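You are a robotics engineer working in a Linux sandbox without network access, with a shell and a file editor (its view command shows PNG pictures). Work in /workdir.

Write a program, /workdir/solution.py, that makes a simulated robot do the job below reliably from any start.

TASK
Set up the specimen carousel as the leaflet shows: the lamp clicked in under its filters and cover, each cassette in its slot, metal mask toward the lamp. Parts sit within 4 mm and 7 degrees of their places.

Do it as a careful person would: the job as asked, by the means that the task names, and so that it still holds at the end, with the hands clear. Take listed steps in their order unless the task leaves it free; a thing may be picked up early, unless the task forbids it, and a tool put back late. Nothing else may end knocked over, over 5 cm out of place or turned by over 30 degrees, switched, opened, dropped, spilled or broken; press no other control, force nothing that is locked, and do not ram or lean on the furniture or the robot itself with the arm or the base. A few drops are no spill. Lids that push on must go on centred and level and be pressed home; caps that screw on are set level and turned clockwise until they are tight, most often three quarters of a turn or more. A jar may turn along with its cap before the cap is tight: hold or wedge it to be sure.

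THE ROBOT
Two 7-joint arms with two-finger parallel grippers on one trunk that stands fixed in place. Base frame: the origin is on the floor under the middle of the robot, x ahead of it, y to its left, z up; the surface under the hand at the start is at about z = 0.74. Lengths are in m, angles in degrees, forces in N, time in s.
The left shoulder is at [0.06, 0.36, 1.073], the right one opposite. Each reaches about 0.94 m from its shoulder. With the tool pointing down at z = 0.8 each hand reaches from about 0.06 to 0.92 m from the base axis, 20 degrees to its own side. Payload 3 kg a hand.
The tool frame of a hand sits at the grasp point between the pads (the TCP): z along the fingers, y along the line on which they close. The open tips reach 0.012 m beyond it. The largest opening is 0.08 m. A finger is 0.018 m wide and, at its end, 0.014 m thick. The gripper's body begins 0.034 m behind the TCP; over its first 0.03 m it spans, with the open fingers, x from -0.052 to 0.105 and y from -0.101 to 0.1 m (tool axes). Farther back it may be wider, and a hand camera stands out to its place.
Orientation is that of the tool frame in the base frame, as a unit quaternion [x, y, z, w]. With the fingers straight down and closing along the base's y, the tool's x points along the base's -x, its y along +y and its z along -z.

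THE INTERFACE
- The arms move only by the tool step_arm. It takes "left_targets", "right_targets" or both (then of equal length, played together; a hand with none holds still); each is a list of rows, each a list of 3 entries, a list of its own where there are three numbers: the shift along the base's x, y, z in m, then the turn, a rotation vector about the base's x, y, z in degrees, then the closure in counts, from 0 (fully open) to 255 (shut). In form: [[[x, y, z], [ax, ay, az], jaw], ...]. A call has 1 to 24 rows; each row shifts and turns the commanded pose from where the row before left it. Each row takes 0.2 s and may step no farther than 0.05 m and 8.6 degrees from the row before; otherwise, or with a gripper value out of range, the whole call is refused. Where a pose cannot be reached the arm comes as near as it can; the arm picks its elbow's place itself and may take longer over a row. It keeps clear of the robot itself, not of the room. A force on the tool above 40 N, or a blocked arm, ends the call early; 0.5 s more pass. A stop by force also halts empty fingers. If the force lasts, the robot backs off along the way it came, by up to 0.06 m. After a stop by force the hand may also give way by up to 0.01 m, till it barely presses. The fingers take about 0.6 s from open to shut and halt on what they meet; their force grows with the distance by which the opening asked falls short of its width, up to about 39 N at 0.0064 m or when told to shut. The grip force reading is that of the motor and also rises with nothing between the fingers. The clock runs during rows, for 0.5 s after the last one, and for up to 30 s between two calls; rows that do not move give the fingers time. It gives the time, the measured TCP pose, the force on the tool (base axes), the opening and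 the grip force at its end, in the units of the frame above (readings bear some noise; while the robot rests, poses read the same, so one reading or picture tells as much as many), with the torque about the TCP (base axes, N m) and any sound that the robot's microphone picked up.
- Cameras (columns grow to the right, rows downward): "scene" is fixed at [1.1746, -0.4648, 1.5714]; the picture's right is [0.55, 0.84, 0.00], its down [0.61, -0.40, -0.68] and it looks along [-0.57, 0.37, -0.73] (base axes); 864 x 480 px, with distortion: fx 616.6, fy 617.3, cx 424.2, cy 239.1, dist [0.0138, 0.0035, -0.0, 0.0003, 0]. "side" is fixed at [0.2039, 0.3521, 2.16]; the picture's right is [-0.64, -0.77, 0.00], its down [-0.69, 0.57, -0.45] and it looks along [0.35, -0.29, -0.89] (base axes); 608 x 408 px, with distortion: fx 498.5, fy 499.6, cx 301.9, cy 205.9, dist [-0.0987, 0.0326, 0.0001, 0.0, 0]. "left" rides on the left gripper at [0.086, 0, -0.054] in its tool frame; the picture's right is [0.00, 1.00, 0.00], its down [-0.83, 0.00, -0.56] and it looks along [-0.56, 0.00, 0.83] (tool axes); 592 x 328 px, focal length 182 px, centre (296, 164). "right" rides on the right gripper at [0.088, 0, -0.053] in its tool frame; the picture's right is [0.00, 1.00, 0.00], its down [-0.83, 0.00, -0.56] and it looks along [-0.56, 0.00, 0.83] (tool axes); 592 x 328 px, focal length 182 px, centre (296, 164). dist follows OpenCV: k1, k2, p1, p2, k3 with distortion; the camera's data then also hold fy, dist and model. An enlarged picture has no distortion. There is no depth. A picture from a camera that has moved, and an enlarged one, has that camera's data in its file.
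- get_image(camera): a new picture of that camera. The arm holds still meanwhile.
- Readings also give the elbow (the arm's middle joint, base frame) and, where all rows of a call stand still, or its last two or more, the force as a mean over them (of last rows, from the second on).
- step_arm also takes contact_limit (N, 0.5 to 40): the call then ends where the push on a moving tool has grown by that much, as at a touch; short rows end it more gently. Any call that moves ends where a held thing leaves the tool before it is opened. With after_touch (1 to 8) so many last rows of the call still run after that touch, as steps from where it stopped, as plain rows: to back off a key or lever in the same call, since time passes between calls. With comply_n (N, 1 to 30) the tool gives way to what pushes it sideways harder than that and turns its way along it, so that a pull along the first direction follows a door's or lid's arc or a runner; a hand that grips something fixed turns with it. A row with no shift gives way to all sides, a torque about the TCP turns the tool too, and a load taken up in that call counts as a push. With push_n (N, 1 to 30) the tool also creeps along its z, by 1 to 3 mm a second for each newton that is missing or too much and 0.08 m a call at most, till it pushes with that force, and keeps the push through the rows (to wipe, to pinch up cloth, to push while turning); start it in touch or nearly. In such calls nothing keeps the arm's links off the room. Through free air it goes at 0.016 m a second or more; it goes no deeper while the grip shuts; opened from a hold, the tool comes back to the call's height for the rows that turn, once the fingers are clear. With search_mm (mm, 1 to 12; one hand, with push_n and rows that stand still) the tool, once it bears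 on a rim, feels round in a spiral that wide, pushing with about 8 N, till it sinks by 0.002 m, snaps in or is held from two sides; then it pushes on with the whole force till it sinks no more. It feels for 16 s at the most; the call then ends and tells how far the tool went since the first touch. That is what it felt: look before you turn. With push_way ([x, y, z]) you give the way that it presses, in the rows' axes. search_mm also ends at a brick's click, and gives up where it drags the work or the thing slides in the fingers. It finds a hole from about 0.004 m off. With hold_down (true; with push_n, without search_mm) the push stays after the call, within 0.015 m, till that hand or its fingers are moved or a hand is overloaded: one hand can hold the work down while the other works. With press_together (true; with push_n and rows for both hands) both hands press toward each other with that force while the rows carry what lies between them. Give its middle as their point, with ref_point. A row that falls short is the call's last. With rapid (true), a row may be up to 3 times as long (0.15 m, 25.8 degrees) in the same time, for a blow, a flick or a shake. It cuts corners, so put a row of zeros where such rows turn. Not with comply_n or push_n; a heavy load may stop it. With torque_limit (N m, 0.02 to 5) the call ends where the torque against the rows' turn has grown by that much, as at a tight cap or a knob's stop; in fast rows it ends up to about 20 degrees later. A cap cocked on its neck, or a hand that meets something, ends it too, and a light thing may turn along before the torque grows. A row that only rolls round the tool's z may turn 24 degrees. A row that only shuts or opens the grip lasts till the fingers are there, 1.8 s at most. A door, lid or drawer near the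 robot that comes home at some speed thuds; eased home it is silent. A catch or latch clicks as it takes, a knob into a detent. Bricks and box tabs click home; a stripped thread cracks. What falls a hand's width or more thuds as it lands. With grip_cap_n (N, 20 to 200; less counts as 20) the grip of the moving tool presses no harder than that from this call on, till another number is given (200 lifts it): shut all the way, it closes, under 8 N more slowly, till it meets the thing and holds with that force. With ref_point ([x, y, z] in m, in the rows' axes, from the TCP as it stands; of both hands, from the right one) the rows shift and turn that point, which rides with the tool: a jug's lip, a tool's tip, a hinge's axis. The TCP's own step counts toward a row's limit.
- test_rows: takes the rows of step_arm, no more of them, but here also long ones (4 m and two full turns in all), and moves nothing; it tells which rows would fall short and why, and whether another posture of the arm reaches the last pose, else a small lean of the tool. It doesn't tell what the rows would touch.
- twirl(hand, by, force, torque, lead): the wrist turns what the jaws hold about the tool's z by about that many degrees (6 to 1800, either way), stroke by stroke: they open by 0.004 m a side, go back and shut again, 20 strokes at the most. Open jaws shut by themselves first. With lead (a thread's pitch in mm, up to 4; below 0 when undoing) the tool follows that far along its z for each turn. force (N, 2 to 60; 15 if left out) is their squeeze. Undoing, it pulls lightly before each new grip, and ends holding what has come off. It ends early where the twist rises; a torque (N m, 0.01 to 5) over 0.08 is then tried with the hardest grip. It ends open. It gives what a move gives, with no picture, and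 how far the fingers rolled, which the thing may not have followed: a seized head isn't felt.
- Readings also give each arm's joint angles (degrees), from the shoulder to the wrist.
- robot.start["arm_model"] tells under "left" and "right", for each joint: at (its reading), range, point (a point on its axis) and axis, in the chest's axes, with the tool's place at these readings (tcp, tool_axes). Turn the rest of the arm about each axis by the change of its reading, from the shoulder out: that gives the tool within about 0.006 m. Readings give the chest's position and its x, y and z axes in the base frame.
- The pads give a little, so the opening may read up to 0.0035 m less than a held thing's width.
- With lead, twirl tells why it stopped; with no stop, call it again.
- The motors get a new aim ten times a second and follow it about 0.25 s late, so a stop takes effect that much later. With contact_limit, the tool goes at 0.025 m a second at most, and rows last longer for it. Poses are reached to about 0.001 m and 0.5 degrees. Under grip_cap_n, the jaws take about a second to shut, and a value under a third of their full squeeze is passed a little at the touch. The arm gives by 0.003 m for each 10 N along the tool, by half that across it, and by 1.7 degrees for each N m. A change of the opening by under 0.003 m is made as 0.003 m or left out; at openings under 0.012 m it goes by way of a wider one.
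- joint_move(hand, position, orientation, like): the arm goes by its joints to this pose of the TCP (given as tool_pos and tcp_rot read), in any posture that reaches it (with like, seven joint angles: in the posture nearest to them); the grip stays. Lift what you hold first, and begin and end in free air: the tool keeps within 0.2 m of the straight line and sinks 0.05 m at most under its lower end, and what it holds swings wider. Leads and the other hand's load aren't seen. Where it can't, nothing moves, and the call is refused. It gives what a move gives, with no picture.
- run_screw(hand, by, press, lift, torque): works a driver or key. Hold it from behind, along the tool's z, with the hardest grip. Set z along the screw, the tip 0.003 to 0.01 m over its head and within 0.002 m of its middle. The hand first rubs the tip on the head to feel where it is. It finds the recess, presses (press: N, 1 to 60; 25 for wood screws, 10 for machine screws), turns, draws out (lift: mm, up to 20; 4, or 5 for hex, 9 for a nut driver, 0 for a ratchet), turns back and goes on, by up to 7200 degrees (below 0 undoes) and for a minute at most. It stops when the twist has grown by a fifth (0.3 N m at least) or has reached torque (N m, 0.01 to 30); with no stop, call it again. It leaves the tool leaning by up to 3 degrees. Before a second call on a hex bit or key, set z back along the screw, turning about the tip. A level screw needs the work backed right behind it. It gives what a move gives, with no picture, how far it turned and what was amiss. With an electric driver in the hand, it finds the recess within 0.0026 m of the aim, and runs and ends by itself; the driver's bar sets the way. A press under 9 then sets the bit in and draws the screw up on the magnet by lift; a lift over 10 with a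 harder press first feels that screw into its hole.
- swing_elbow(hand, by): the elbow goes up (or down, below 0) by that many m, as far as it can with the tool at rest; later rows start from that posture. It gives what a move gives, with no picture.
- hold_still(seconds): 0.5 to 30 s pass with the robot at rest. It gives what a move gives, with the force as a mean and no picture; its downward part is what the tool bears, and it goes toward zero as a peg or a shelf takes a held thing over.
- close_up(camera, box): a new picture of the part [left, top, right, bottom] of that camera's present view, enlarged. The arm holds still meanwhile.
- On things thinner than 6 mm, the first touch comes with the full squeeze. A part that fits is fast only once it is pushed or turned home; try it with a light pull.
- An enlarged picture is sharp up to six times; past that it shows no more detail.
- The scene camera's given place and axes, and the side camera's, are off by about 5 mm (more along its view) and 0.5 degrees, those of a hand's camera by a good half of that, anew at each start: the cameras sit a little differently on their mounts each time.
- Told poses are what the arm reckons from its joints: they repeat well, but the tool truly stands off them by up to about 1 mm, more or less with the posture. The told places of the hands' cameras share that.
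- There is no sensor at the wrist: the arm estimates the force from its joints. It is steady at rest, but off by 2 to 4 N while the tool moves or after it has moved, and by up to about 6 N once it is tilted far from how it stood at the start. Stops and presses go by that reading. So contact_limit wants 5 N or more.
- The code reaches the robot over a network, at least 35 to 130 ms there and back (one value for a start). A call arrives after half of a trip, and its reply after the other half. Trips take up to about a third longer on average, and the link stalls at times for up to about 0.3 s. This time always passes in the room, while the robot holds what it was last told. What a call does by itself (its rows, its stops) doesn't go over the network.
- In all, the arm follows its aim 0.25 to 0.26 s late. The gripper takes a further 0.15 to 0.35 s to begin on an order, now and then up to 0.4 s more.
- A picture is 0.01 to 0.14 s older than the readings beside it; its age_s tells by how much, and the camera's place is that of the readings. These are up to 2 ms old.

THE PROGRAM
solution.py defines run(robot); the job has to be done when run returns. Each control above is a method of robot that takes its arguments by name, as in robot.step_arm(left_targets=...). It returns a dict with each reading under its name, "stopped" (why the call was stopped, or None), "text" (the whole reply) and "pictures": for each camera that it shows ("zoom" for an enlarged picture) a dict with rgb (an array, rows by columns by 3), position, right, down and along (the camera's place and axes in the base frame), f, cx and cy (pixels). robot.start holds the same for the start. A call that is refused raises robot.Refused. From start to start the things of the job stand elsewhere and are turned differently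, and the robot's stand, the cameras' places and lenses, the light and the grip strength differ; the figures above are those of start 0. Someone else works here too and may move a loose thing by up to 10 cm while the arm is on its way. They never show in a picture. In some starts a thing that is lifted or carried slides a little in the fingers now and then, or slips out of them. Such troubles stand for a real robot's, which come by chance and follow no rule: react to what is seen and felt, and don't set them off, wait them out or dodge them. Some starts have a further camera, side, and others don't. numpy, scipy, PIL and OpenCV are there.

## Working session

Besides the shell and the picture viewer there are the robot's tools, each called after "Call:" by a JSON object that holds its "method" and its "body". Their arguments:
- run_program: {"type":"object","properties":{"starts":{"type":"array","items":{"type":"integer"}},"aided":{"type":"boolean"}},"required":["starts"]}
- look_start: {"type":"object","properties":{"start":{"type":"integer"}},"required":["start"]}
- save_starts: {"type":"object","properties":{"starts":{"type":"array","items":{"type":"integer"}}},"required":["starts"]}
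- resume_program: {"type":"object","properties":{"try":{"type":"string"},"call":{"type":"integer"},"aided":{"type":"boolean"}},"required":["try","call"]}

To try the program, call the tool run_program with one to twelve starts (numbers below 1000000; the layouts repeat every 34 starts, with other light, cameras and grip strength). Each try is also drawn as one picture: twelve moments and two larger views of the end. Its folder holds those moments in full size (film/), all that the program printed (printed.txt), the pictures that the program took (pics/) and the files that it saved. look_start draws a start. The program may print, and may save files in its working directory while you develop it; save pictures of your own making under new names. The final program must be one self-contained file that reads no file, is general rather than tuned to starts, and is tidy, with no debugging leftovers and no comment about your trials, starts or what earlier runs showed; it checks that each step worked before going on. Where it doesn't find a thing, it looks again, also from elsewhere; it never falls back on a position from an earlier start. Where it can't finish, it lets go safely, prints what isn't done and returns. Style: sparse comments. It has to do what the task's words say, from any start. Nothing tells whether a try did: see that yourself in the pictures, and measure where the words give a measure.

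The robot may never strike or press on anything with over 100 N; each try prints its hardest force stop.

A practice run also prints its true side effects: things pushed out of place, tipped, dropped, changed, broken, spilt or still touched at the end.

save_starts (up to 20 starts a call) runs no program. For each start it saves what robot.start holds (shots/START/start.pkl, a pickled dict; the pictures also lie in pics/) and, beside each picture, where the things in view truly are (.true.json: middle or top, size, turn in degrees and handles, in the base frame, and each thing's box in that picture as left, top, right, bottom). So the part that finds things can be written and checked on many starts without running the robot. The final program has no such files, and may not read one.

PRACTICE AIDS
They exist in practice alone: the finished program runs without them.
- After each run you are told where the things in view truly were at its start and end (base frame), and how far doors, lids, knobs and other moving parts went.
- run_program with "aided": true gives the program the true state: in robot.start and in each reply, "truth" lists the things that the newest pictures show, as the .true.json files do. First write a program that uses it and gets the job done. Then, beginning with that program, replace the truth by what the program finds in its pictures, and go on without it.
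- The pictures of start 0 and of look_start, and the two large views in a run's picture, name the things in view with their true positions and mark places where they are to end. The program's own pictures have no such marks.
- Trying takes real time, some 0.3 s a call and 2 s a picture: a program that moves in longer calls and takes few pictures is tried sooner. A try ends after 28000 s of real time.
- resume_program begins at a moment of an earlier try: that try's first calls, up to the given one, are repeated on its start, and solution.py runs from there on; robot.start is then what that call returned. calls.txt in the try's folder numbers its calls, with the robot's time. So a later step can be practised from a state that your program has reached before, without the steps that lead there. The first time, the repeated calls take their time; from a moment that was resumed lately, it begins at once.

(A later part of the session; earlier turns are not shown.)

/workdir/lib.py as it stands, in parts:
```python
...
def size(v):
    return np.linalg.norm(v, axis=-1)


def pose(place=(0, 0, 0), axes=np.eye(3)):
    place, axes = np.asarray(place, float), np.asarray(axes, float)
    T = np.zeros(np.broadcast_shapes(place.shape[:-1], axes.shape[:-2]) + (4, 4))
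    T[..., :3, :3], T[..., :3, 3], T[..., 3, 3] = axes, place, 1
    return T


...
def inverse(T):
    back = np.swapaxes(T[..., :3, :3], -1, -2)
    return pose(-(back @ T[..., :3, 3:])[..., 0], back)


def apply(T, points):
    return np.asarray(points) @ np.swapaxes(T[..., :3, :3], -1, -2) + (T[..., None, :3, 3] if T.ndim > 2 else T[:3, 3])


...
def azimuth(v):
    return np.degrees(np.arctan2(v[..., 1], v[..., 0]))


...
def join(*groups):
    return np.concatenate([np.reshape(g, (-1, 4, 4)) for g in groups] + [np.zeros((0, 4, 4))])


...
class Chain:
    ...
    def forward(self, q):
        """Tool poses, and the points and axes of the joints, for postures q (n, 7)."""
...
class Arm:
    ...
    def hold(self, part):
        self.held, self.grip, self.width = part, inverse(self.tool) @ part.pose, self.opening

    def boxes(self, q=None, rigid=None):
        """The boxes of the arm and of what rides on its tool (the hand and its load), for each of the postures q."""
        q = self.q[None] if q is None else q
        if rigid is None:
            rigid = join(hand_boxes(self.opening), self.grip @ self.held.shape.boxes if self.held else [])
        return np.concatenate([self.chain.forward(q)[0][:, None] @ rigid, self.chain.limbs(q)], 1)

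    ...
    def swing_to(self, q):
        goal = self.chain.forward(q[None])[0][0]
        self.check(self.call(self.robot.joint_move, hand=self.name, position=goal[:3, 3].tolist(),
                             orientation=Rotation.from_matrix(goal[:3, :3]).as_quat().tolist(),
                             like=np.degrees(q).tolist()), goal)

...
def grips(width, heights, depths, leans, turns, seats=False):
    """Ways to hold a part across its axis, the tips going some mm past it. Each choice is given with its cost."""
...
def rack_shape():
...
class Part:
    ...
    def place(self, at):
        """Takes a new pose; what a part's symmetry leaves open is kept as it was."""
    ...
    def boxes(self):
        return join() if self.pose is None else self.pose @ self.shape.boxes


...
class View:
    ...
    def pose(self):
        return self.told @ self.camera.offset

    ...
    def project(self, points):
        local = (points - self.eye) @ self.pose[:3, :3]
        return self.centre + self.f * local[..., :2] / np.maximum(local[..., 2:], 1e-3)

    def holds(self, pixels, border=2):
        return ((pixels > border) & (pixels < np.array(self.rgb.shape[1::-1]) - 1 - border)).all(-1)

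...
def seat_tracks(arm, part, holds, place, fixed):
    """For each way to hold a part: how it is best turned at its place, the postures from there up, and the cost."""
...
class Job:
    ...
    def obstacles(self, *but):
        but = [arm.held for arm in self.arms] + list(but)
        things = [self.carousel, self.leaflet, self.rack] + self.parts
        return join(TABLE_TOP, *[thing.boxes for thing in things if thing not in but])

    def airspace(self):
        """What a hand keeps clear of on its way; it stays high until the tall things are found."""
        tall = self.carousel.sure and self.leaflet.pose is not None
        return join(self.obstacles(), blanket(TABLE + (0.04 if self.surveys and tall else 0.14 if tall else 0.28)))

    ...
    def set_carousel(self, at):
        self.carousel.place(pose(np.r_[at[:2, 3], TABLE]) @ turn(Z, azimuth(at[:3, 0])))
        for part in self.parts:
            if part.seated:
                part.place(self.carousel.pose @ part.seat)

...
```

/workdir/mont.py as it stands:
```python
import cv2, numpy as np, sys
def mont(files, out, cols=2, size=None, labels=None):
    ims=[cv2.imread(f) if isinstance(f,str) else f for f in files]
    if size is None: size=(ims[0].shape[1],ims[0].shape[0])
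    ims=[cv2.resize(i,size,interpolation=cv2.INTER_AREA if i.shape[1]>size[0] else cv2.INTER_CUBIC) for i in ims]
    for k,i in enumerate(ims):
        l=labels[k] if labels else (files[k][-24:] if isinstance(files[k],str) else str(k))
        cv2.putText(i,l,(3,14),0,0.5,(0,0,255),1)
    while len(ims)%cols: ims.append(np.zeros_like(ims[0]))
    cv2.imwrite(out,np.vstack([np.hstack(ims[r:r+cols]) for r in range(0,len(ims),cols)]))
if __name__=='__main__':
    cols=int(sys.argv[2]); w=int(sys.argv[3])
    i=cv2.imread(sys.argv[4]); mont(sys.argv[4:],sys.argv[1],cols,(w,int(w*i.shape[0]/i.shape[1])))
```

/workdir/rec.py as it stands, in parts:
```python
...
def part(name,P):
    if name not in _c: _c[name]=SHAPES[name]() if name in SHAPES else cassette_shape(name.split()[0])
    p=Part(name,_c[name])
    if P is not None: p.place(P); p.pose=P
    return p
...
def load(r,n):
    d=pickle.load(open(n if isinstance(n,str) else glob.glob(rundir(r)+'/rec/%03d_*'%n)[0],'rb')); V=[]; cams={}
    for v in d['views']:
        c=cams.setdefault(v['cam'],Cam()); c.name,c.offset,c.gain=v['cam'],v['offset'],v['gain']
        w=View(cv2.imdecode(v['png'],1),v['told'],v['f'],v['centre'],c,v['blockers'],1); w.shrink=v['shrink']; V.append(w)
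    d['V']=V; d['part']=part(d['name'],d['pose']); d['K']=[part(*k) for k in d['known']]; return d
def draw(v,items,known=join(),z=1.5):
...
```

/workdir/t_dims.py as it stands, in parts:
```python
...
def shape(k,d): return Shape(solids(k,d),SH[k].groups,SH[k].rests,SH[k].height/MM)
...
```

```bash
cd /workdir; ls runs/012_start0 | head; sed -n '/^ *60[0-9]/,$p' runs/012_start0/calls.txt | cut -c1-260 | tail -42 | head -24; grep -n "refused" -B8 runs/012_start0/log.txt | cut -c1-170 | head -24
```

```text
calls.txt
film
film.png
log.txt
pics
printed.txt
rec
solution.py
600 593.3 s joint_move
601 596.2 s joint_move
602 596.3 s close_up
603 596.4 s close_up
604 598.3 s step_arm
605 598.4 s close_up
606 599.4 s step_arm
607 601.3 s step_arm
608 603.0 s step_arm
609 604.6 s step_arm
610 606.0 s step_arm
611 606.1 s close_up
612 607.3 s joint_move
613 610.2 s joint_move
614 611.4 s step_arm
615 614.2 s joint_move
616 614.3 s close_up
617 614.4 s close_up
618 615.4 s step_arm
619 616.4 s step_arm
620 616.5 s close_up
621 616.7 s close_up
622 617.6 s step_arm
623 618.5 s step_arm
144- 598.3   72 sight purple s0.88 q0.63 n372 moved 0.1 0.5 err [0.  0.7 1. ] tilt 89.8/89 yaw -0.0 
145- 603.0     grasp left 36.9/37.5 True
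146- 606.0   73 sight_load purple s0.67 q0.38 n180 moved 2.2 0.4 err [-2.3  0.7  1. ] tilt 89.9/89 yaw -0.1 
147- 614.2   74 sight_load purple s0.66 q0.40 n356 moved 2.8 0.6 err [-0.   2.2  0.9] tilt 45.0/45 yaw 0.3 
148- 616.4   75 sight_load purple s0.67 q0.45 n360 moved 0.5 0.3 err [0.1 2.2 0.6] tilt 44.9/45 yaw 0.2 
149- 621.1     grasp right 25.3/25.6 True
150- 623.7   76 sight_load purple s0.81 q0.54 n356 moved 0.6 0.5 err [0.4 2.3 0.2] tilt 44.9/45 yaw -0.3 
151- 623.7   hand_over True
152: 631.6 !! the right arm refused a move: it found no way there; nothing moved
153- 631.6 MOVE #631 purple cassette []
154: 631.6 !! the right arm refused a move: it found no way there; nothing moved
155- 631.6 MOVE #631 purple cassette []
156: 631.6 !! the right arm refused a move: it found no way there; nothing moved
157- 631.6 MOVE #631 purple cassette []
158: 631.6 !! the right arm refused a move: it found no way there; nothing moved
159- 631.6 MOVE #631 purple cassette []
160: 631.6 !! the right arm refused a move: it found no way there; nothing moved
161- 631.6 MOVE #631 purple cassette []
162: 631.6 !! the right arm refused a move: it found no way there; nothing moved
163- 631.6 MOVE #631 purple cassette []
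164: 631.6 !! the right arm refused a move: it found no way there; nothing moved
165- 631.6 MOVE #631 purple cassette ['carousel']
166- 631.6   put_down False
167- 631.6   hand_over None
```

```bash
cd /workdir; sed -n '624,640p' runs/012_start0/calls.txt; cat > solution.py <<'E'
import sys; sys.path.insert(0,'/workdir')
import numpy as np
def run(robot):
    s=robot.start
    for k in s:
        if k not in('pictures','text','truth','arm_model'): print(k,s[k])
    print('arm_model' in s)
E
cat xp.py | head -40; python3 - <<'E'
import pickle
s=pickle.load(open('/workdir/shots/0/start.pkl','rb'))
print(s['arm_model']['right']['range'])
E
```

```text
624 619.9 s step_arm
625 621.1 s step_arm
626 622.3 s step_arm
627 623.7 s step_arm
628 623.9 s close_up
629 624.0 s close_up
630 626.9 s joint_move
631 631.6 s joint_move
632 670.7 s joint_move
import numpy as np, cv2, pickle, time
from kin0 import *
def rx(a): return rot([np.radians(a),0,0])
def ry(a): return rot([0,np.radians(a),0])
def rz(a): return rot([0,0,np.radians(a)])
DOWN=ry(180)
def frame(z,x):
    z=np.array(z,float);z/=np.linalg.norm(z);x=np.array(x,float);x-=z*(x@z);x/=np.linalg.norm(x);return np.stack([x,np.cross(z,x),z],1)
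class X:
    def __init__(s,robot):
        s.r=robot;s.S=dict(robot.start);s.pics=[];s.jaw={'left':0,'right':0};s.T=s.S.get('truth')
    def pose(s,h): return pose(Rot.from_quat(s.S[h+'_tcp_rot']).as_matrix(),s.S[h+'_tool_pos'])
    def rows(s,h,rows,**kw):
        r=s.r.step_arm(**{h+'_targets':rows},**kw); s.S.update(r); return r
    def go(s,h,R,p,jaw=None,step=0.045,quiet=False,**kw):
        if jaw is not None: s.jaw[h]=jaw
        T=s.pose(h); d=np.array(p)-T[:3,3]; w=Rot.from_matrix(R@T[:3,:3].T).as_rotvec(degrees=True)
        n=int(np.ceil(max(np.linalg.norm(d)/step,np.linalg.norm(w)/8,1)))
        r=s.rows(h,[[list(d/n),list(w/n),s.jaw[h]]]*n,**kw); T=s.pose(h)
        if not quiet: print('go',h,n,np.round((T[:3,3]-p)*1e3,1),Rot.from_matrix(T[:3,:3]@R.T).as_rotvec(degrees=True).round(2),r['stopped'],r[h+'_joint angles'],r[h+'_ft_force'],r[h+'_opening'],[l for l in r['text'].split('\n') if not l.startswith(('left','right','chest','time'))])
        return r
    def grip(s,h,jaw,**kw):
        s.jaw[h]=jaw; r=s.rows(h,[[[0,0,0],[0,0,0],jaw]],**kw); print('grip',h,jaw,r[h+'_opening'],r[h+'_grasp_force'],r[h+'_ft_force'],r['time'],r['stopped'],[l for l in r['text'].split('\n') if not l.startswith(('left','right','chest','time'))]); return r
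    def cu(s,cam,X,half,name):
        if cam in('left','right'):
            T=s.pose(cam); M=T[:3,:3]
            c=T[:3,3]+M@np.array([0.086,0,-0.054]); ri=M@[0,1,0]; dn=M@[-0.83,0,-0.56]; al=M@[-0.56,0,0.83]; f=182;cx=296;cy=164
        else:
            q=s.r.start['pictures'][cam]; c=q['position'];ri=q['right'];dn=q['down'];al=q['along'];f=q['f'];cx=q['cx'];cy=q['cy']
        H,W=s.r.start['pictures'][cam]['rgb'].shape[:2]
        d=np.array(X)-c; u=cx+f*(d@ri)/(d@al); v=cy+f*(d@dn)/(d@al); r=half*f/(d@al)
        try: rr=s.r.close_up(camera=cam,box=[int(max(0,u-r)),int(max(0,v-r)),int(min(W,u+r)),int(min(H,v+r))])
        except s.r.Refused as e: print(name,e); return
        q=rr['pictures']['zoom']; q['name']=name; q['cam']=cam; q['tcp']={h:s.pose(h) for h in('left','right')}; q['opening']={h:s.S[h+'_opening'] for h in('left','right')}; q['truth']=rr.get('truth')
        s.pics.append(q); cv2.imwrite(name+'.png',q['rgb'][...,::-1])
    def look(s,h,X,dist,R,ang=20):
        cam=np.array(X)-dist*R@[-np.sin(np.radians(ang)),0,np.cos(np.radians(ang))]
        return s.go(h,R,cam-R@[0.086,0,-0.054])
    def save(s): pickle.dump((s.pics,s.T),open('pics.pkl','wb'))
    def jm(s,h,R,p):
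[[-164.0, 164.0], [-99.0, 99.0], [-164.0, 164.0], [6.0, 174.0], [-164.0, 164.0], [-33.0, 179.0], [-209.0, 119.0]]
```

Call:
{"method": "resume_program", "body": {"try": "012_start0", "call": 631}}

```text
start 0: the program ran to its end; ended at 632 s after 0 calls; force stops 0; side effects: lc purple is still touched; picture: runs/013_start0/film.png
truly, at the start (base frame, m): specimen carousel middle [0.655, -0.04, 0.769], turned -84.0 degrees; panel cassette middle [0.747, -0.379, 0.754], turned -174.0 degrees; swatch cassette middle [0.619, -0.453, 0.757], turned -167.0 degrees; swatch cassette middle [0.762, -0.315, 0.764], turned 106.0 degrees; swatch cassette middle [0.681, -0.243, 0.753], turned -16.0 degrees; swatch cassette middle [0.618, -0.185, 0.752], turned -104.0 degrees; swatch cassette middle [0.515, -0.226, 0.756], turned 171.0 degrees; swatch cassette middle [0.778, -0.238, 0.752], turned 167.0 degrees; swatch cassette middle [0.589, -0.292, 0.751], turned 13.0 degrees; swatch cassette middle [0.521, -0.454, 0.753], turned 15.0 degrees; narrow filter middle [0.661, 0.171, 0.792], turned -41.0 degrees; wide filter middle [0.405, 0.194, 0.796], turned -100.0 degrees; lamp cover middle [0.734, 0.17, 0.759], turned -1.0 degrees; xenon lamp middle [0.665, 0.255, 0.791], turned -90.0 degrees; parts tray middle [0.635, 0.2, 0.749], turned -90.0 degrees; leaflet middle [0.89, 0.255, 0.873], turned -90.0 degrees
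truly, at the end (base frame, m): specimen carousel middle [0.655, -0.04, 0.769], turned -84.0 degrees; panel cassette middle [0.589, -0.073, 0.83], turned 115.0 degrees; swatch cassette middle [0.626, -0.109, 0.83], turned 156.0 degrees; swatch cassette middle [0.677, -0.112, 0.83], turned -164.0 degrees; swatch cassette middle [0.678, -0.242, 0.753], turned -15.0 degrees; swatch cassette middle [0.698, 0.137, 1.229], turned 150.0 degrees; swatch cassette middle [0.71, 0.014, 0.83], turned -44.0 degrees; swatch cassette middle [0.778, -0.237, 0.751], turned 166.0 degrees; swatch cassette middle [0.586, -0.291, 0.751], turned 14.0 degrees; swatch cassette middle [0.52, -0.454, 0.753], turned 16.0 degrees; narrow filter middle [0.661, 0.171, 0.792], turned -41.0 degrees; wide filter middle [0.405, 0.194, 0.796], turned -100.0 degrees; lamp cover middle [0.734, 0.17, 0.759], turned -1.0 degrees; xenon lamp middle [0.657, -0.039, 0.83], turned -121.0 degrees
stopped None
time 631.6
left_tool_pos [0.36, 0.4997, 1.1603]
left_tcp_rot [0.374, 0.927, 0.0, 0.0]
left_ft_force [-0.1, -0.8, 2.7]
left_moment [0.11, -0.09, -0.1]
left_opening 0.05
left_grasp_force 0.0
left_joint angles [-25.6, -41.9, 0.5, 143.5, 0.4, 78.4, -69.3]
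left_elbow [-0.075, 0.295, 1.3629]
right_tool_pos [0.6849, 0.0919, 1.2592]
right_tcp_rot [-0.359, 0.802, 0.371, 0.302]
right_ft_force [1.3, 0.4, 3.9]
right_moment [-0.41, -0.12, -0.1]
right_opening 0.0253
right_grasp_force 39.5
right_joint angles [26.3, 19.3, 5.4, 82.3, 52.7, 45.1, -45.1]
right_elbow [0.2201, -0.2731, 1.344]
chest position [-0.0001, -0.0002, 1.073]
chest axes [[1.0, 0.0, 0.0], [0.0, 1.0, 0.0001], [0.0, -0.0001, 1.0]]
True
```

```bash
cd /workdir; cat > solution.py <<'E'
import sys,pickle; sys.path.insert(0,'/workdir')
from lib import *
np.set_printoptions(precision=3,suppress=True,linewidth=200)
class R:
    def __init__(s,r):
        s.r=r; s.start={**pickle.load(open('/workdir/shots/0/start.pkl','rb')),**{k:v for k,v in r.start.items() if k!='pictures'}}; s.Refused=r.Refused
    def __getattr__(s,k): return getattr(s.r,k)
def run(robot):
    robot=R(robot); j=Job(robot)
    W,j.cloth,j.clutter=pickle.load(open('/workdir/data/0.world','rb'))
    for p in j.parts+[j.rack,j.leaflet,j.carousel]: p.place(W[p.name])
    for p in j.tower[:1]+j.cassettes[:4]: p.seated=True
    j.set_carousel(j.carousel.pose); j.surveys=1
    arm=j.arms[1]; part=j.cassettes[4]; arm.jaw=255
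    T=pose([0.698,0.137,1.229]); 
    best=min(part.shape.grips[part.shape.grips['seats']],key=lambda g:size(apply(arm.tool@inverse(g['tool']),part.shape.middle)-T[:3,3])+0.001*abs(((azimuth((arm.tool@inverse(g['tool']))[:3,1])-150+180)%360)-180)*0)
    for g in part.shape.grips[part.shape.grips['seats']]:
        d=size(apply(arm.tool@inverse(g['tool']),part.shape.middle)-T[:3,3])
        if d>0.006: continue
        part.pose=arm.tool@inverse(g['tool']); arm.hold(part)
        (turned,), (postures,), (cost,) = seat_tracks(arm, part, inverse(arm.grip)[None], j.carousel.pose @ part.seat, j.obstacles())
        print(d,cost,np.degrees(postures))
        if not np.isfinite(cost): continue
        route=arm.route(postures[-1],join(j.airspace(),arm.other.boxes())); print('route',np.degrees(route), arm.chain.forward(route)[0][:,:3,3])
        q0=arm.q.copy()
        for share in (1,.9,.75,.5,.25,.1):
            try:
                arm.swing_to(q0+share*(route[0]-q0)); print('ok',share,np.degrees(arm.q),arm.tool[:3,3]); break
            except Trouble as t: print(share,t)
        for q in route:
            try: arm.swing_to(q); print('ok',np.degrees(arm.q),arm.tool[:3,3])
            except Trouble as t: print(t)
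        break
E
```

```text
(no output)
```

Call:
{"method": "resume_program", "body": {"try": "012_start0", "call": 631}}

```text
start 0: the program ran to its end; ended at 638 s after 3 calls; force stops 0; side effects: lc purple is still touched; picture: runs/014_start0/film.png
truly, at the start (base frame, m): specimen carousel middle [0.655, -0.04, 0.769], turned -84.0 degrees; panel cassette middle [0.747, -0.379, 0.754], turned -174.0 degrees; swatch cassette middle [0.619, -0.453, 0.757], turned -167.0 degrees; swatch cassette middle [0.762, -0.315, 0.764], turned 106.0 degrees; swatch cassette middle [0.681, -0.243, 0.753], turned -16.0 degrees; swatch cassette middle [0.618, -0.185, 0.752], turned -104.0 degrees; swatch cassette middle [0.515, -0.226, 0.756], turned 171.0 degrees; swatch cassette middle [0.778, -0.238, 0.752], turned 167.0 degrees; swatch cassette middle [0.589, -0.292, 0.751], turned 13.0 degrees; swatch cassette middle [0.521, -0.454, 0.753], turned 15.0 degrees; narrow filter middle [0.661, 0.171, 0.792], turned -41.0 degrees; wide filter middle [0.405, 0.194, 0.796], turned -100.0 degrees; lamp cover middle [0.734, 0.17, 0.759], turned -1.0 degrees; xenon lamp middle [0.665, 0.255, 0.791], turned -90.0 degrees; parts tray middle [0.635, 0.2, 0.749], turned -90.0 degrees; leaflet middle [0.89, 0.255, 0.873], turned -90.0 degrees
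truly, at the end (base frame, m): specimen carousel middle [0.655, -0.04, 0.769], turned -84.0 degrees; panel cassette middle [0.589, -0.073, 0.83], turned 115.0 degrees; swatch cassette middle [0.626, -0.109, 0.83], turned 156.0 degrees; swatch cassette middle [0.677, -0.112, 0.83], turned -164.0 degrees; swatch cassette middle [0.678, -0.242, 0.753], turned -15.0 degrees; swatch cassette middle [0.733, -0.03, 0.951], turned 96.0 degrees; swatch cassette middle [0.71, 0.014, 0.83], turned -44.0 degrees; swatch cassette middle [0.778, -0.237, 0.751], turned 166.0 degrees; swatch cassette middle [0.586, -0.291, 0.751], turned 14.0 degrees; swatch cassette middle [0.52, -0.454, 0.753], turned 16.0 degrees; narrow filter middle [0.661, 0.171, 0.792], turned -41.0 degrees; wide filter middle [0.405, 0.194, 0.796], turned -100.0 degrees; lamp cover middle [0.734, 0.17, 0.759], turned -1.0 degrees; xenon lamp middle [0.657, -0.039, 0.83], turned -121.0 degrees; parts tray middle [0.635, 0.2, 0.749], turned -90.0 degrees; leaflet middle [0.89, 0.255, 0.873], turned -90.0 degrees
0.0015168032687681578 3.0857355883209547 [[26.093 48.02  -0.    73.29  -0.003 58.685 20.398]
 [26.095 41.295 -0.001 66.968 -0.001 71.732 20.397]]
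route [[ 27.998  16.279   3.551  71.274  44.583  54.444 -31.389]
 [ 26.095  41.295  -0.001  66.968  -0.001  71.732  20.397]] [[ 0.654  0.093  1.379]
 [ 0.733 -0.031  1.007]]
ok 1 [ 27.2  16.5   4.4  70.9  44.4  54.7 -31.3] [0.655 0.093 1.378]
ok [ 27.2  16.2   4.5  71.3  44.4  54.6 -31.4] [0.653 0.092 1.379]
ok [26.  41.1  0.1 67.3  0.  71.4 20.3] [ 0.733 -0.03   1.007]
```

```bash
cd /workdir; for s in 0 5 2 23; do stat -c '%y %n' runs/012_start$s/solution.py runs/012_start$s/rec/001* runs/012_start$s/log.txt runs/012_start$s/film.png | cut -c12-19,36-; tail -1 runs/012_start$s/printed.txt; done; nproc; du -sh runs; df -h . | tail -1
```

```text
18:22:08 runs/012_start0/solution.py
18:23:31 runs/012_start0/rec/001_stock_carousel.pkl
18:31:17 runs/012_start0/log.txt
00:00:00 runs/012_start0/film.png
sim 671 real 548 cpu 109
18:22:06 runs/012_start5/solution.py
18:23:55 runs/012_start5/rec/001_stock_carousel.pkl
19:06:51 runs/012_start5/log.txt
00:00:00 runs/012_start5/film.png
sim 3541 real 2684 cpu 891
18:22:08 runs/012_start2/solution.py
18:23:36 runs/012_start2/rec/001_stock_carousel.pkl
18:40:17 runs/012_start2/log.txt
00:00:00 runs/012_start2/film.png
sim 1377 real 1088 cpu 197
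18:22:08 runs/012_start23/solution.py
18:23:39 runs/012_start23/rec/001_stock_carousel.pkl
18:31:28 runs/012_start23/log.txt
00:00:00 runs/012_start23/film.png
sim 654 real 559 cpu 114
2
2.9G	runs
/dev/vda        252G  4.5G   77G   6% /
```

```bash
cd /workdir; sed -n '/290.2 MOVE/,/433.2 MOVE/p' runs/012_start2/log.txt | cut -c1-150; sed -n '/556.5 MOVE/,/626.* MOVE/p' runs/012_start2/log.txt | cut -c1-150 | head -32
```

```text
 290.2 MOVE #356 green cassette []
 300.7   24 sight green s0.78 q0.56 n187 moved 1.0 0.9 err [0.9 0.4 0.7] tilt 79.8/80 yaw 0.4 
 300.7   close_on #361 left green cassette cost 0.2 w 38 open 50 tip [ 7.  0. 50.] z [10.  0. -0.]
 302.7   25 sight green s0.89 q0.57 n373 moved 0.1 0.1 err [0.8 0.5 0.6] tilt 79.7/80 yaw 0.3 
 307.2     grasp left 37.5/37.5 True
 310.2   26 sight_load green s0.68 q0.45 n179 moved 1.0 1.2 err [0.4 0.3 0.9] tilt 80.3/80 yaw -0.2 
 319.4   27 sight_load green s0.62 q0.40 n374 moved 1.6 1.3 err [-0.1  1.8  0.1] tilt 35.4/35 yaw 0.2 
 321.8   28 sight_load green s0.62 q0.45 n358 moved 1.0 0.4 err [-0.6  2.6  0.2] tilt 35.2/35 yaw 0.5 
 326.8    #382 step_arm stopped in row 1 (right hand): the held thing left the tool; the commanded pose is now the [] [array([ 1.5, -1.1, -1.1])]
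 326.8     grasp right 25.6/25.6 True
 329.6   29 sight_load green s0.72 q0.52 n348 moved 0.7 1.1 err [-0.6  1.   0.4] tilt 34.3/34 yaw 0.2 
 329.6   hand_over True
 336.2   30 sight_load green s0.43 q0.39 n164 moved 2.0 0.4 err [-0.8 -0.1 -0.5] tilt 0.4/0 yaw 0.2 
 336.2     line_up [ -1.2  -1.3 -44.8] 0.5 deg carousel s0.64 q0.63 n260 -0.0003
 338.9   31 sight_load green s0.43 q0.47 n164 moved 0.6 0.4 err [-0.3  0.8 -0.4] tilt 0.4/0 yaw 0.0 
 338.9     line_up [  0.2  -0.7 -23. ] 0.8 deg carousel s0.52 q0.62 n255 -0.0003
 340.0   32 sight_load green s0.42 q0.47 n164 moved 0.5 0.2 err [-0.8  0.4 -0. ] tilt 0.1/0 yaw -0.1 
 340.0     line_up [ -0.3  -0.1 -21. ] 0.4 deg carousel s0.61 q0.65 n247 0.0001
 343.6    #396 step_arm stopped in row 9 (right hand): the force on the tool changed by as much as was asked; the  [] [array([-0.7, -0.4, -0.7])]
 343.6     pressed, to go [ 0.3  0.1 -0.1]
 347.5   33 inspect green s0.27 q0.42 n168 moved 3.0 4.3 err [-0.2  0.9 -0.4] tilt 4.2/4 yaw 0.3 UNSURE
 347.5 !! the green cassette doesn't sit right
 347.5 MOVE #400 green cassette []
 371.4 stock  cloth 409
 381.6   35 sight green s0.34 q0.43 n170 moved 1.2 0.3 err [ 1.2  1.1 -0.3] tilt 4.4/4 yaw 0.4 
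 381.6   close_on #438 left green cassette cost 0.0 w 26 open 38 tip [  0.   0. 101.] z [  0.   0. -10.]
 383.8   36 sight green s0.45 q0.48 n336 moved 0.1 0.2 err [ 1.2  1.1 -0.4] tilt 4.4/4 yaw 0.6 
 387.8     grasp left 25.3/25.6 True
 390.9   37 sight_load green s0.64 q0.48 n168 moved 0.4 0.3 err [ 0.4  0.  -0.3] tilt 4.2/4 yaw 0.4 
 392.1   38 sight_load green s0.63 q0.52 n172 moved 0.5 0.1 err [ 0.4  0.9 -0.4] tilt 0.2/0 yaw 0.5 
 392.1     line_up [  0.9   0.1 -44.7] 0.4 deg carousel s0.65 q0.63 n329 -0.0
 394.8   39 sight_load green s0.63 q0.57 n168 moved 0.6 0.2 err [ 0.2  0.5 -0.3] tilt 0.2/0 yaw 0.1 
 394.8     line_up [ -0.1   0.  -22.3] 0.2 deg carousel s0.59 q0.52 n300 0.0004
 396.0   40 sight_load green s0.63 q0.56 n168 moved 0.4 0.1 err [ 1.   0.5 -0.3] tilt 0.4/0 yaw -0.5 
 396.0     line_up [ -0.2   0.3 -21.3] 0.5 deg carousel s0.57 q0.58 n296 0.0004
 399.5    #455 step_arm stopped in row 9 (left hand): the force on the tool changed by as much as was asked; the c [] [array([ 1.7, -0.4,  1.7])]
 399.5     pressed, to go [-0.3  0.2 -0.5]
 403.2   41 inspect green s0.36 q0.45 n168 moved 0.7 0.5 err [0.9 1.3 0.6] tilt 0.1/0 yaw 0.4 
 403.2 MOVE #459 red cassette []
 409.1   42 sight red s0.75 q0.69 n186 moved 1.2 0.5 err [0.7 1.1 1.2] tilt 87.4/86 yaw -0.3 
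 409.1   close_on #463 left red cassette cost 3.5 w 38 open 44 tip [-0.5  0.  41. ] z [10.  0. -0.]
 412.3   43 sight red s0.85 q0.70 n372 moved 0.2 0.4 err [0.8 1.2 1.1] tilt 87.3/86 yaw -0.4 
 416.7     grasp left 37.0/37.5 True
 419.7   44 sight_load red s0.55 q0.45 n180 moved 1.7 0.4 err [1.9 1.7 0.3] tilt 87.4/87 yaw -0.3 
 419.7   hand_over None
 419.7 !! the left arm refused a move: it found no way there; nothing moved
 419.7 MOVE #471 red cassette []
 419.7   hand_over None
 419.7 !! the left arm refused a move: it found no way there; nothing moved
 419.7 MOVE #471 red cassette []
 419.7   hand_over None
 419.7 !! the left arm refused a move: it found no way there; nothing moved
 419.7 MOVE #471 red cassette []
 419.7   hand_over None
 419.7 !! the left arm refused a move: it found no way there; nothing moved
 419.7 MOVE #471 red cassette []
 419.7   hand_over None
 419.7 !! the left arm refused a move: it found no way there; nothing moved
 419.7 MOVE #471 red cassette []
 419.7   hand_over None
 419.7 !! the left arm refused a move: it found no way there; nothing moved
 419.7 MOVE #471 red cassette []
 419.7   hand_over None
 419.7 !! the left arm refused a move: it found no way there; nothing moved
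 419.7 MOVE #471 red cassette []
 419.7   hand_over None
 419.7 !! the left arm refused a move: it found no way there; nothing moved
 419.7 MOVE #471 red cassette ['carousel']
 429.1    #475 step_arm stopped in row 7 (left hand): the force on the tool changed by as much as was asked; the c [] [array([0.3, 0.1, 0.8])]
 433.2   45 sight red s0.78 q0.55 n186 moved 1.7 0.4 err [ 0.8 -0.4 -0.1] tilt 89.8/89 yaw -0.1 
 433.2   put_down True
 433.2 MOVE #479 black cassette []
 556.5 MOVE #574 purple cassette []
 564.2   68 sight purple s0.76 q0.59 n170 moved 0.6 0.5 err [-0.4  1.  -0. ] tilt 90.1/89 yaw 0.3 
 575.6   69 sight purple s0.78 q0.60 n186 moved 1.3 0.6 err [0.3 0.7 1. ] tilt 90.0/89 yaw 0.4 
 578.3   close_on #585 left purple cassette cost 4.5 w 38 open 45 tip [-0.5  0.1 50. ] z [ 9.8 -2.1 -0. ]
 580.5   70 sight purple s0.89 q0.65 n377 moved 0.6 0.6 err [0.7 0.3 1.2] tilt 89.9/89 yaw 0.4 
 585.3     grasp left 0.0/37.5 False
 585.3 !! the fingers missed the purple cassette
 589.5 MOVE #593 purple cassette []
 593.4   71 sight purple s0.77 q0.62 n192 moved 14.9 0.9 err [ 0.3 -0.   0.9] tilt 90.3/89 yaw -0.2 
 596.9   72 sight purple s0.78 q0.69 n193 moved 0.2 0.5 err [0.1 0.1 0.9] tilt 89.9/89 yaw -0.0 
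 599.1   73 sight purple s0.78 q0.67 n194 moved 0.4 0.2 err [0.  0.1 0.6] tilt 89.8/89 yaw 0.0 
 599.1   close_on #604 left purple cassette cost 5.8 w 38 open 45 tip [-0.5  0.1 68. ] z [ 9.8 -2.1 -0. ]
 602.0   74 sight purple s0.89 q0.69 n385 moved 0.2 0.5 err [ 0.1 -0.   0.7] tilt 89.9/89 yaw 0.0 
 606.1     grasp left 0.0/37.5 False
 606.1 !! the fingers missed the purple cassette
 610.2 MOVE #611 purple cassette []
 614.2   75 sight purple s0.77 q0.65 n192 moved 11.5 2.4 err [-0.2  0.2  0.2] tilt 89.6/89 yaw 0.0 
 618.0   76 sight purple s0.78 q0.61 n186 moved 0.5 0.6 err [-0.3  0.2  0.7] tilt 90.1/89 yaw -0.0 
 618.0   close_on #619 left purple cassette cost 2.5 w 38 open 50 tip [ 1.5  0.  59. ] z [10.  0. -0.]
 620.3   77 sight purple s0.89 q0.65 n372 moved 0.3 0.5 err [-0.2  0.3  1.1] tilt 90.0/89 yaw 0.0 
 623.2    #623 step_arm stopped in row 6 (left hand): the force on the tool changed by as much as was asked; the c [] [array([ 0.7, -1.1,  0.5])]
 623.2 !! the fingers missed the purple cassette
 625.9 MOVE #624 purple cassette []
 628.0   78 sight purple s0.78 q0.63 n186 moved 0.8 0.2 err [0.6 0.2 1.2] tilt 90.1/89 yaw 0.0 
 628.0   close_on #627 left purple cassette cost 2.1 w 38 open 50 tip [ 1.5  0.  23. ] z [10.  0. -0.]
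 630.3   79 sight purple s0.88 q0.65 n372 moved 0.2 0.3 err [0.5 0.1 1.1] tilt 89.8/89 yaw -0.0 
 633.4    #631 step_arm stopped in row 6 (left hand): the force on the tool changed by as much as was asked; the c [] [array([-0.3,  0.9, -0.2])]
 633.4 !! the fingers missed the purple cassette
 636.0 MOVE #632 purple cassette []
 638.9   80 sight purple s0.78 q0.64 n186 moved 0.4 0.2 err [0.6 0.3 1.4] tilt 90.0/89 yaw -0.0 
 638.9   close_on #636 left purple cassette cost 3.3 w 31 open 43 tip [1.5 0.  8. ] z [10.  0. -0.]
 641.0   81 sight purple s0.86 q0.64 n372 moved 0.4 0.2 err [0.5 0.4 1. ] tilt 89.8/89 yaw -0.0 
```

```bash
cd /workdir; cat rec.py; python3 rec.py 012_start2 68 77 79
```

```text
import sys,glob,pickle
from lib import *
from mont import mont
np.set_printoptions(precision=2,suppress=True,linewidth=170)
SHAPES={'carousel':carousel_shape,'leaflet':leaflet_shape,'rack':rack_shape,'lamp':lamp_shape,'cover':cover_shape,'narrow filter':lambda:filter_shape('amber',16.4,95),'wide filter':lambda:filter_shape('sky',25.5,113)}
_c={}
def part(name,P):
    if name not in _c: _c[name]=SHAPES[name]() if name in SHAPES else cassette_shape(name.split()[0])
    p=Part(name,_c[name])
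    if P is not None: p.place(P); p.pose=P
    return p
class Cam: pass
def rundir(r): return sorted(glob.glob('/workdir/runs/%s*'%r))[-1]
def load(r,n):
    d=pickle.load(open(n if isinstance(n,str) else glob.glob(rundir(r)+'/rec/%03d_*'%n)[0],'rb')); V=[]; cams={}
    for v in d['views']:
        c=cams.setdefault(v['cam'],Cam()); c.name,c.offset,c.gain=v['cam'],v['offset'],v['gain']
        w=View(cv2.imdecode(v['png'],1),v['told'],v['f'],v['centre'],c,v['blockers'],1); w.shrink=v['shrink']; V.append(w)
    d['V']=V; d['part']=part(d['name'],d['pose']); d['K']=[part(*k) for k in d['known']]; return d
def draw(v,items,known=join(),z=1.5):
    im=cv2.resize(np.clip(v.rgb*v.camera.gain,0,255).astype(np.uint8)[...,::-1],None,fx=z,fy=z,interpolation=cv2.INTER_CUBIC)
    for sh,P in items:
        p,n,pa=outline(sh,P,v,known)
        if not len(p): continue
        m,g,gr=edges_near(v,p,n,pa,0.001)
        for u,gg,mm in zip(v.project(p),g,m):
            c=tuple(np.int32(np.round((u+0.5)*z-0.5)).tolist()); cv2.circle(im,c,1,(0,255,0) if gg>0.3 and abs(mm)<0.0007 else (0,0,255),-1)
    return im
if __name__=='__main__':
    ims=[];lab=[]
    for a in sys.argv[2:]:
        d=load(sys.argv[1],int(a))
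        for v in d['V']:
            items=[(d['part'].shape,d['pose'])]+[(k.shape,k.pose) for k in d['K'] if d['tag']=='stock' or k.name=='carousel']
            ims.append(draw(v,items,join() if d['tag']=='stock' else join(*[k.boxes for k in d['K'] if k.name!='carousel']),1 if d['tag']=='stock' else 1.2)); lab.append(a+' '+d['tag']+' '+v.camera.name)
    if d['tag']=='stock': mont(ims[:8],'v/a.png',2,(880,320),lab[:8])
    else: mont(ims,'v/a.png',2 if len(ims)<5 else 3,(710,394) if len(ims)<5 else (532,295),lab)
```

View /workdir/v/a.png

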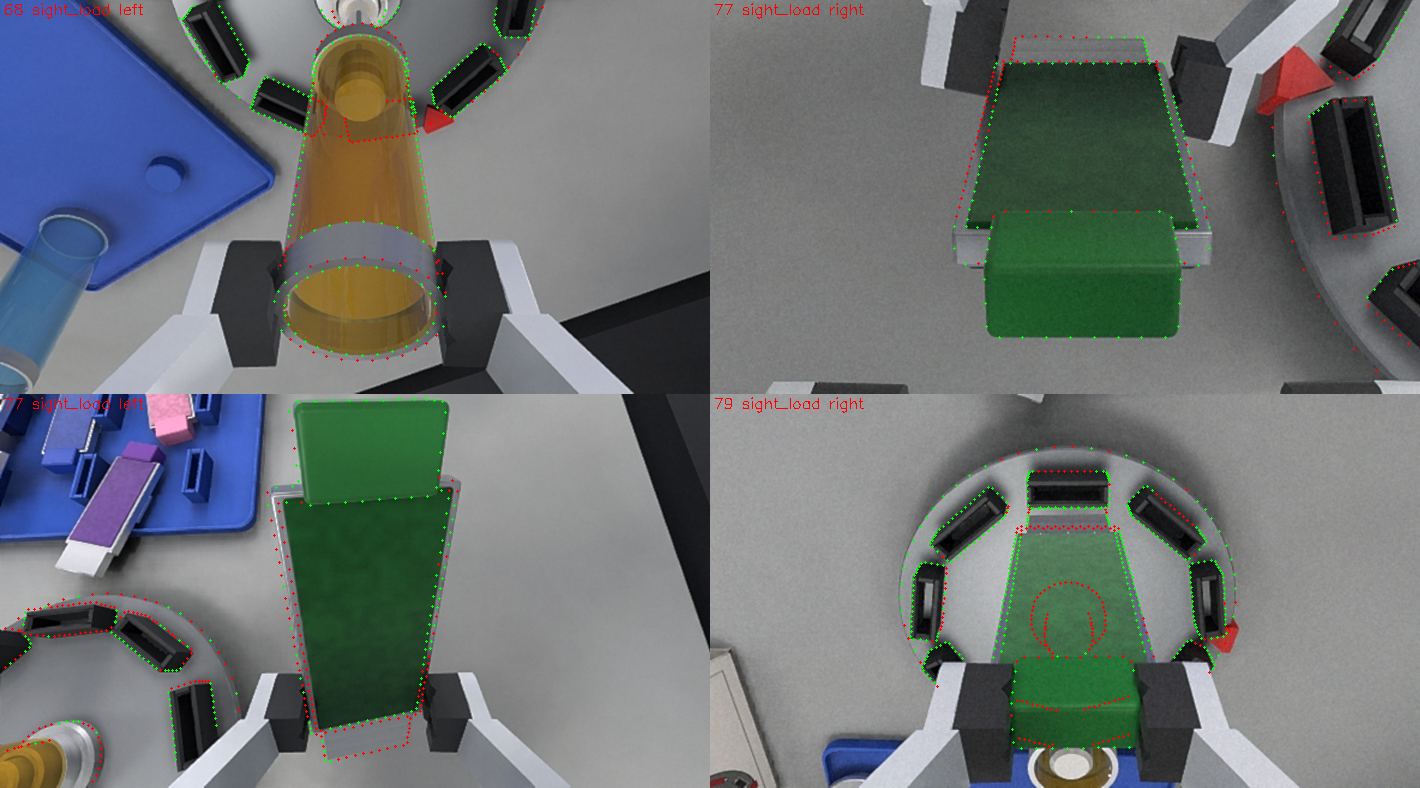

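```bash
cd /workdir; sed -i "s|^def rundir(r): .*|def rundir(r): return (glob.glob('/workdir/runs/%s'%r) or sorted(glob.glob('/workdir/runs/%s*'%r)))[-1]|" rec.py; python3 rec.py 012_start2 77 79; sed -n '/680.5 MOVE/,/788.2 MOVE/p' runs/012_start2/log.txt | cut -c1-130 | grep -v sight_load | head -30
```

```text
 680.5 MOVE #667 yellow cassette []
 684.8   88 sight yellow s0.47 q0.64 n145 moved 22.1 8.6 err [0.3 0.3 2.1] tilt 87.3/88 yaw -0.3 
 692.1   89 sight yellow s0.62 q0.53 n194 moved 1.1 1.0 err [-0.6 -0.1  1.6] tilt 87.9/88 yaw -0.4 
 692.1   close_on #674 left yellow cassette cost 1.8 w 38 open 50 tip [ 3.4 -0.7 68. ] z [ 9.8 -2.1 -0. ]
 694.6   90 sight yellow s0.71 q0.56 n385 moved 0.1 0.6 err [-0.5 -0.   1.7] tilt 87.6/88 yaw -0.3 
 697.5    #678 step_arm stopped in row 5 (left hand): the force on the tool changed by as much as was asked; the c [] [array([ 0.5
 698.9     grasp left 0.0/37.5 False
 698.9 !! the fingers missed the yellow cassette
 703.4 MOVE #681 yellow cassette []
 707.2   91 sight yellow s0.65 q0.51 n192 moved 12.4 1.3 err [-0.9 -0.4  1.3] tilt 88.1/87 yaw -0.5 
 707.2   92 recheck blue s0.42 q0.15 n185 moved 0.0 0.0 err [-16.4  -2.8   2.9] tilt 73.5/90 yaw 3.4 UNSURE
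 721.1   93 recheck teal s0.86 q0.45 n576 moved 12.7 4.7 err [ 0.6  0.1 -0.3] tilt 89.2/89 yaw -0.4 
 721.1   94 recheck pink s0.92 q0.59 n604 moved 11.4 9.5 err [-0.5 -0.1  1.1] tilt 86.1/85 yaw 0.4 
 721.1   95 recheck blue s0.91 q0.59 n798 moved 17.1 17.0 err [0.2 0.9 0.8] tilt 89.9/90 yaw 0.2 
 721.1 stock  cloth 409
 735.8   97 sight yellow s0.63 q0.52 n186 moved 1.1 1.6 err [-0.6  1.5  0.1] tilt 87.6/87 yaw -0.4 
 735.8   close_on #723 right yellow cassette cost 2.0 w 38 open 50 tip [ 3.4  0.  68.9] z [9.7 0.  2.6]
 738.1   98 sight yellow s0.72 q0.54 n372 moved 0.5 1.1 err [-0.5  1.7 -0.3] tilt 87.7/87 yaw -0.3 
 740.9    #727 step_arm stopped in row 4 (right hand): the force on the tool changed by as much as was asked; the  [] [array([-0.4
 740.9 !! the fingers missed the yellow cassette
 743.5 MOVE #728 yellow cassette []
 754.6   99 sight yellow s0.64 q0.55 n186 moved 1.1 0.8 err [0.3 1.  0.4] tilt 87.0/87 yaw -0.3 
 754.6   close_on #733 left yellow cassette cost 3.4 w 38 open 50 tip [ 3.5  0.  59. ] z [10.  0. -0.]
 757.0   100 sight yellow s0.72 q0.56 n372 moved 0.2 0.3 err [0.4 1.2 0.3] tilt 86.7/87 yaw -0.3 
 760.0    #737 step_arm stopped in row 5 (left hand): the force on the tool changed by as much as was asked; the c [] [array([-0.9
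 760.0 !! the fingers missed the yellow cassette
 762.6 MOVE #738 yellow cassette []
 765.4   101 sight yellow s0.65 q0.54 n186 moved 0.9 1.0 err [0.1 0.4 0.5] tilt 87.7/87 yaw -0.3 
 765.4   close_on #742 left yellow cassette cost 4.1 w 38 open 50 tip [ 1.5  0.  77. ] z [10.  0. -0.]
 767.8   102 sight yellow s0.75 q0.55 n372 moved 0.1 0.2 err [0.1 0.4 0.5] tilt 87.9/87 yaw -0.4 
```

View /workdir/v/a.png

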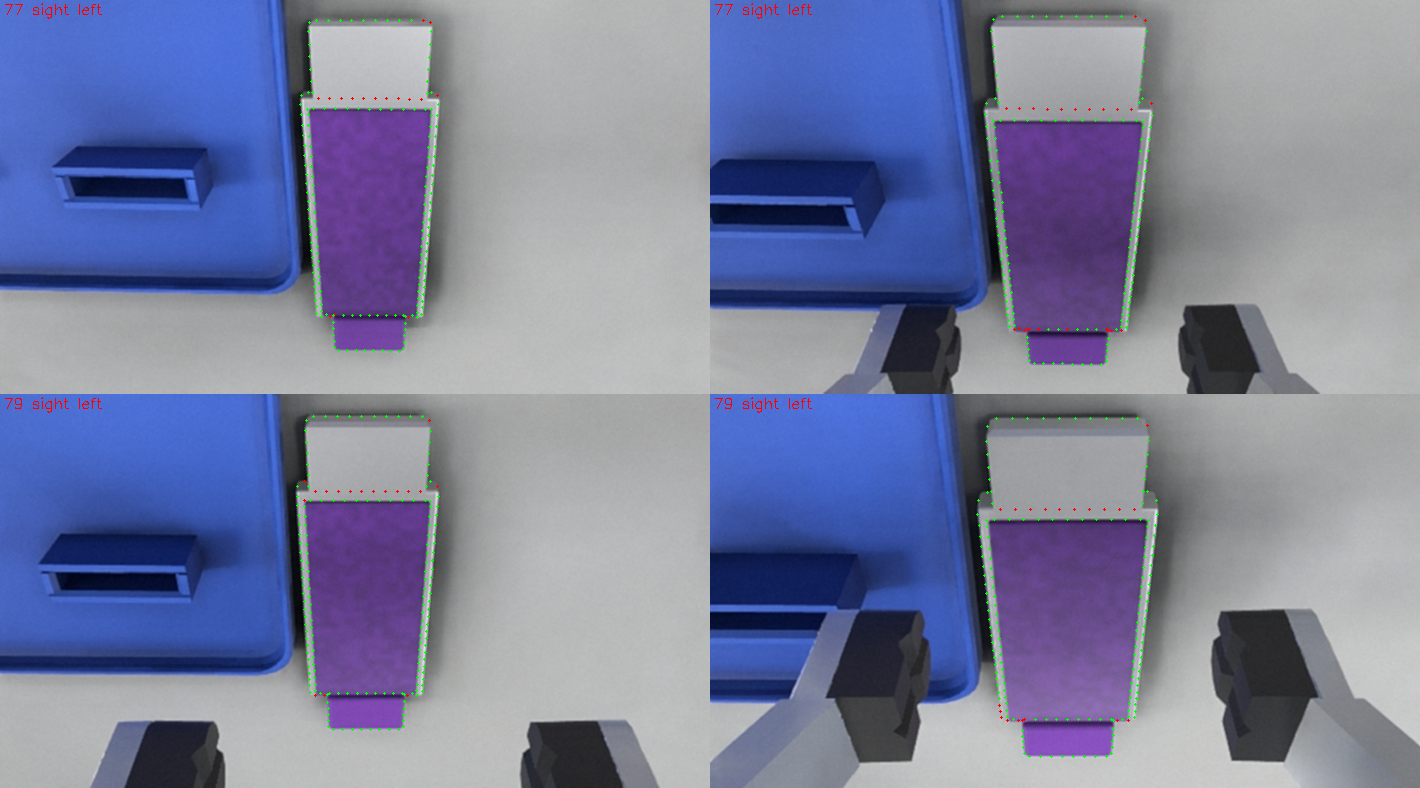

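```bash
cd /workdir; cat > t_rack.py <<'E'
from rec import *
import sys
ims=[];lab=[]
for r in sys.argv[1:]:
    d=load(r,1); s=int(r.split('start')[1])%34
    W,_,_=pickle.load(open('data/%d.world'%s,'rb')); P=W['rack']; sh=rack_shape()
    print(r,None if P is None else (P[:3,3],azimuth(P[:3,0])),[ (t['name'],t['centre'],t['yaw']) for t in d['truth'] if 'rack' in t['name']])
    if P is None: continue
    V=sorted(d['V'],key=lambda v:-v.holds(v.project(apply(P,sh.corners))).sum())[:2]
    for v in V:
        im=draw(v,[(sh,P)],join(),1); c=v.project(P[None,:3,3])[0].astype(int); x=np.clip(c[0]-350,0,im.shape[1]-700); y=np.clip(c[1]-210,0,im.shape[0]-420)
        ims.append(im[y:y+420,x:x+700]); lab.append(r)
mont(ims,'v/a.png',2,(700,420),lab)
E
python3 t_rack.py 012_start2 012_start5
```

```text
012_start2 (array([0.62, 0.16, 0.74]), np.float64(77.8285685488504)) []
012_start5 (array([ 0.69, -0.26,  0.74]), np.float64(90.08385618261332)) []
```

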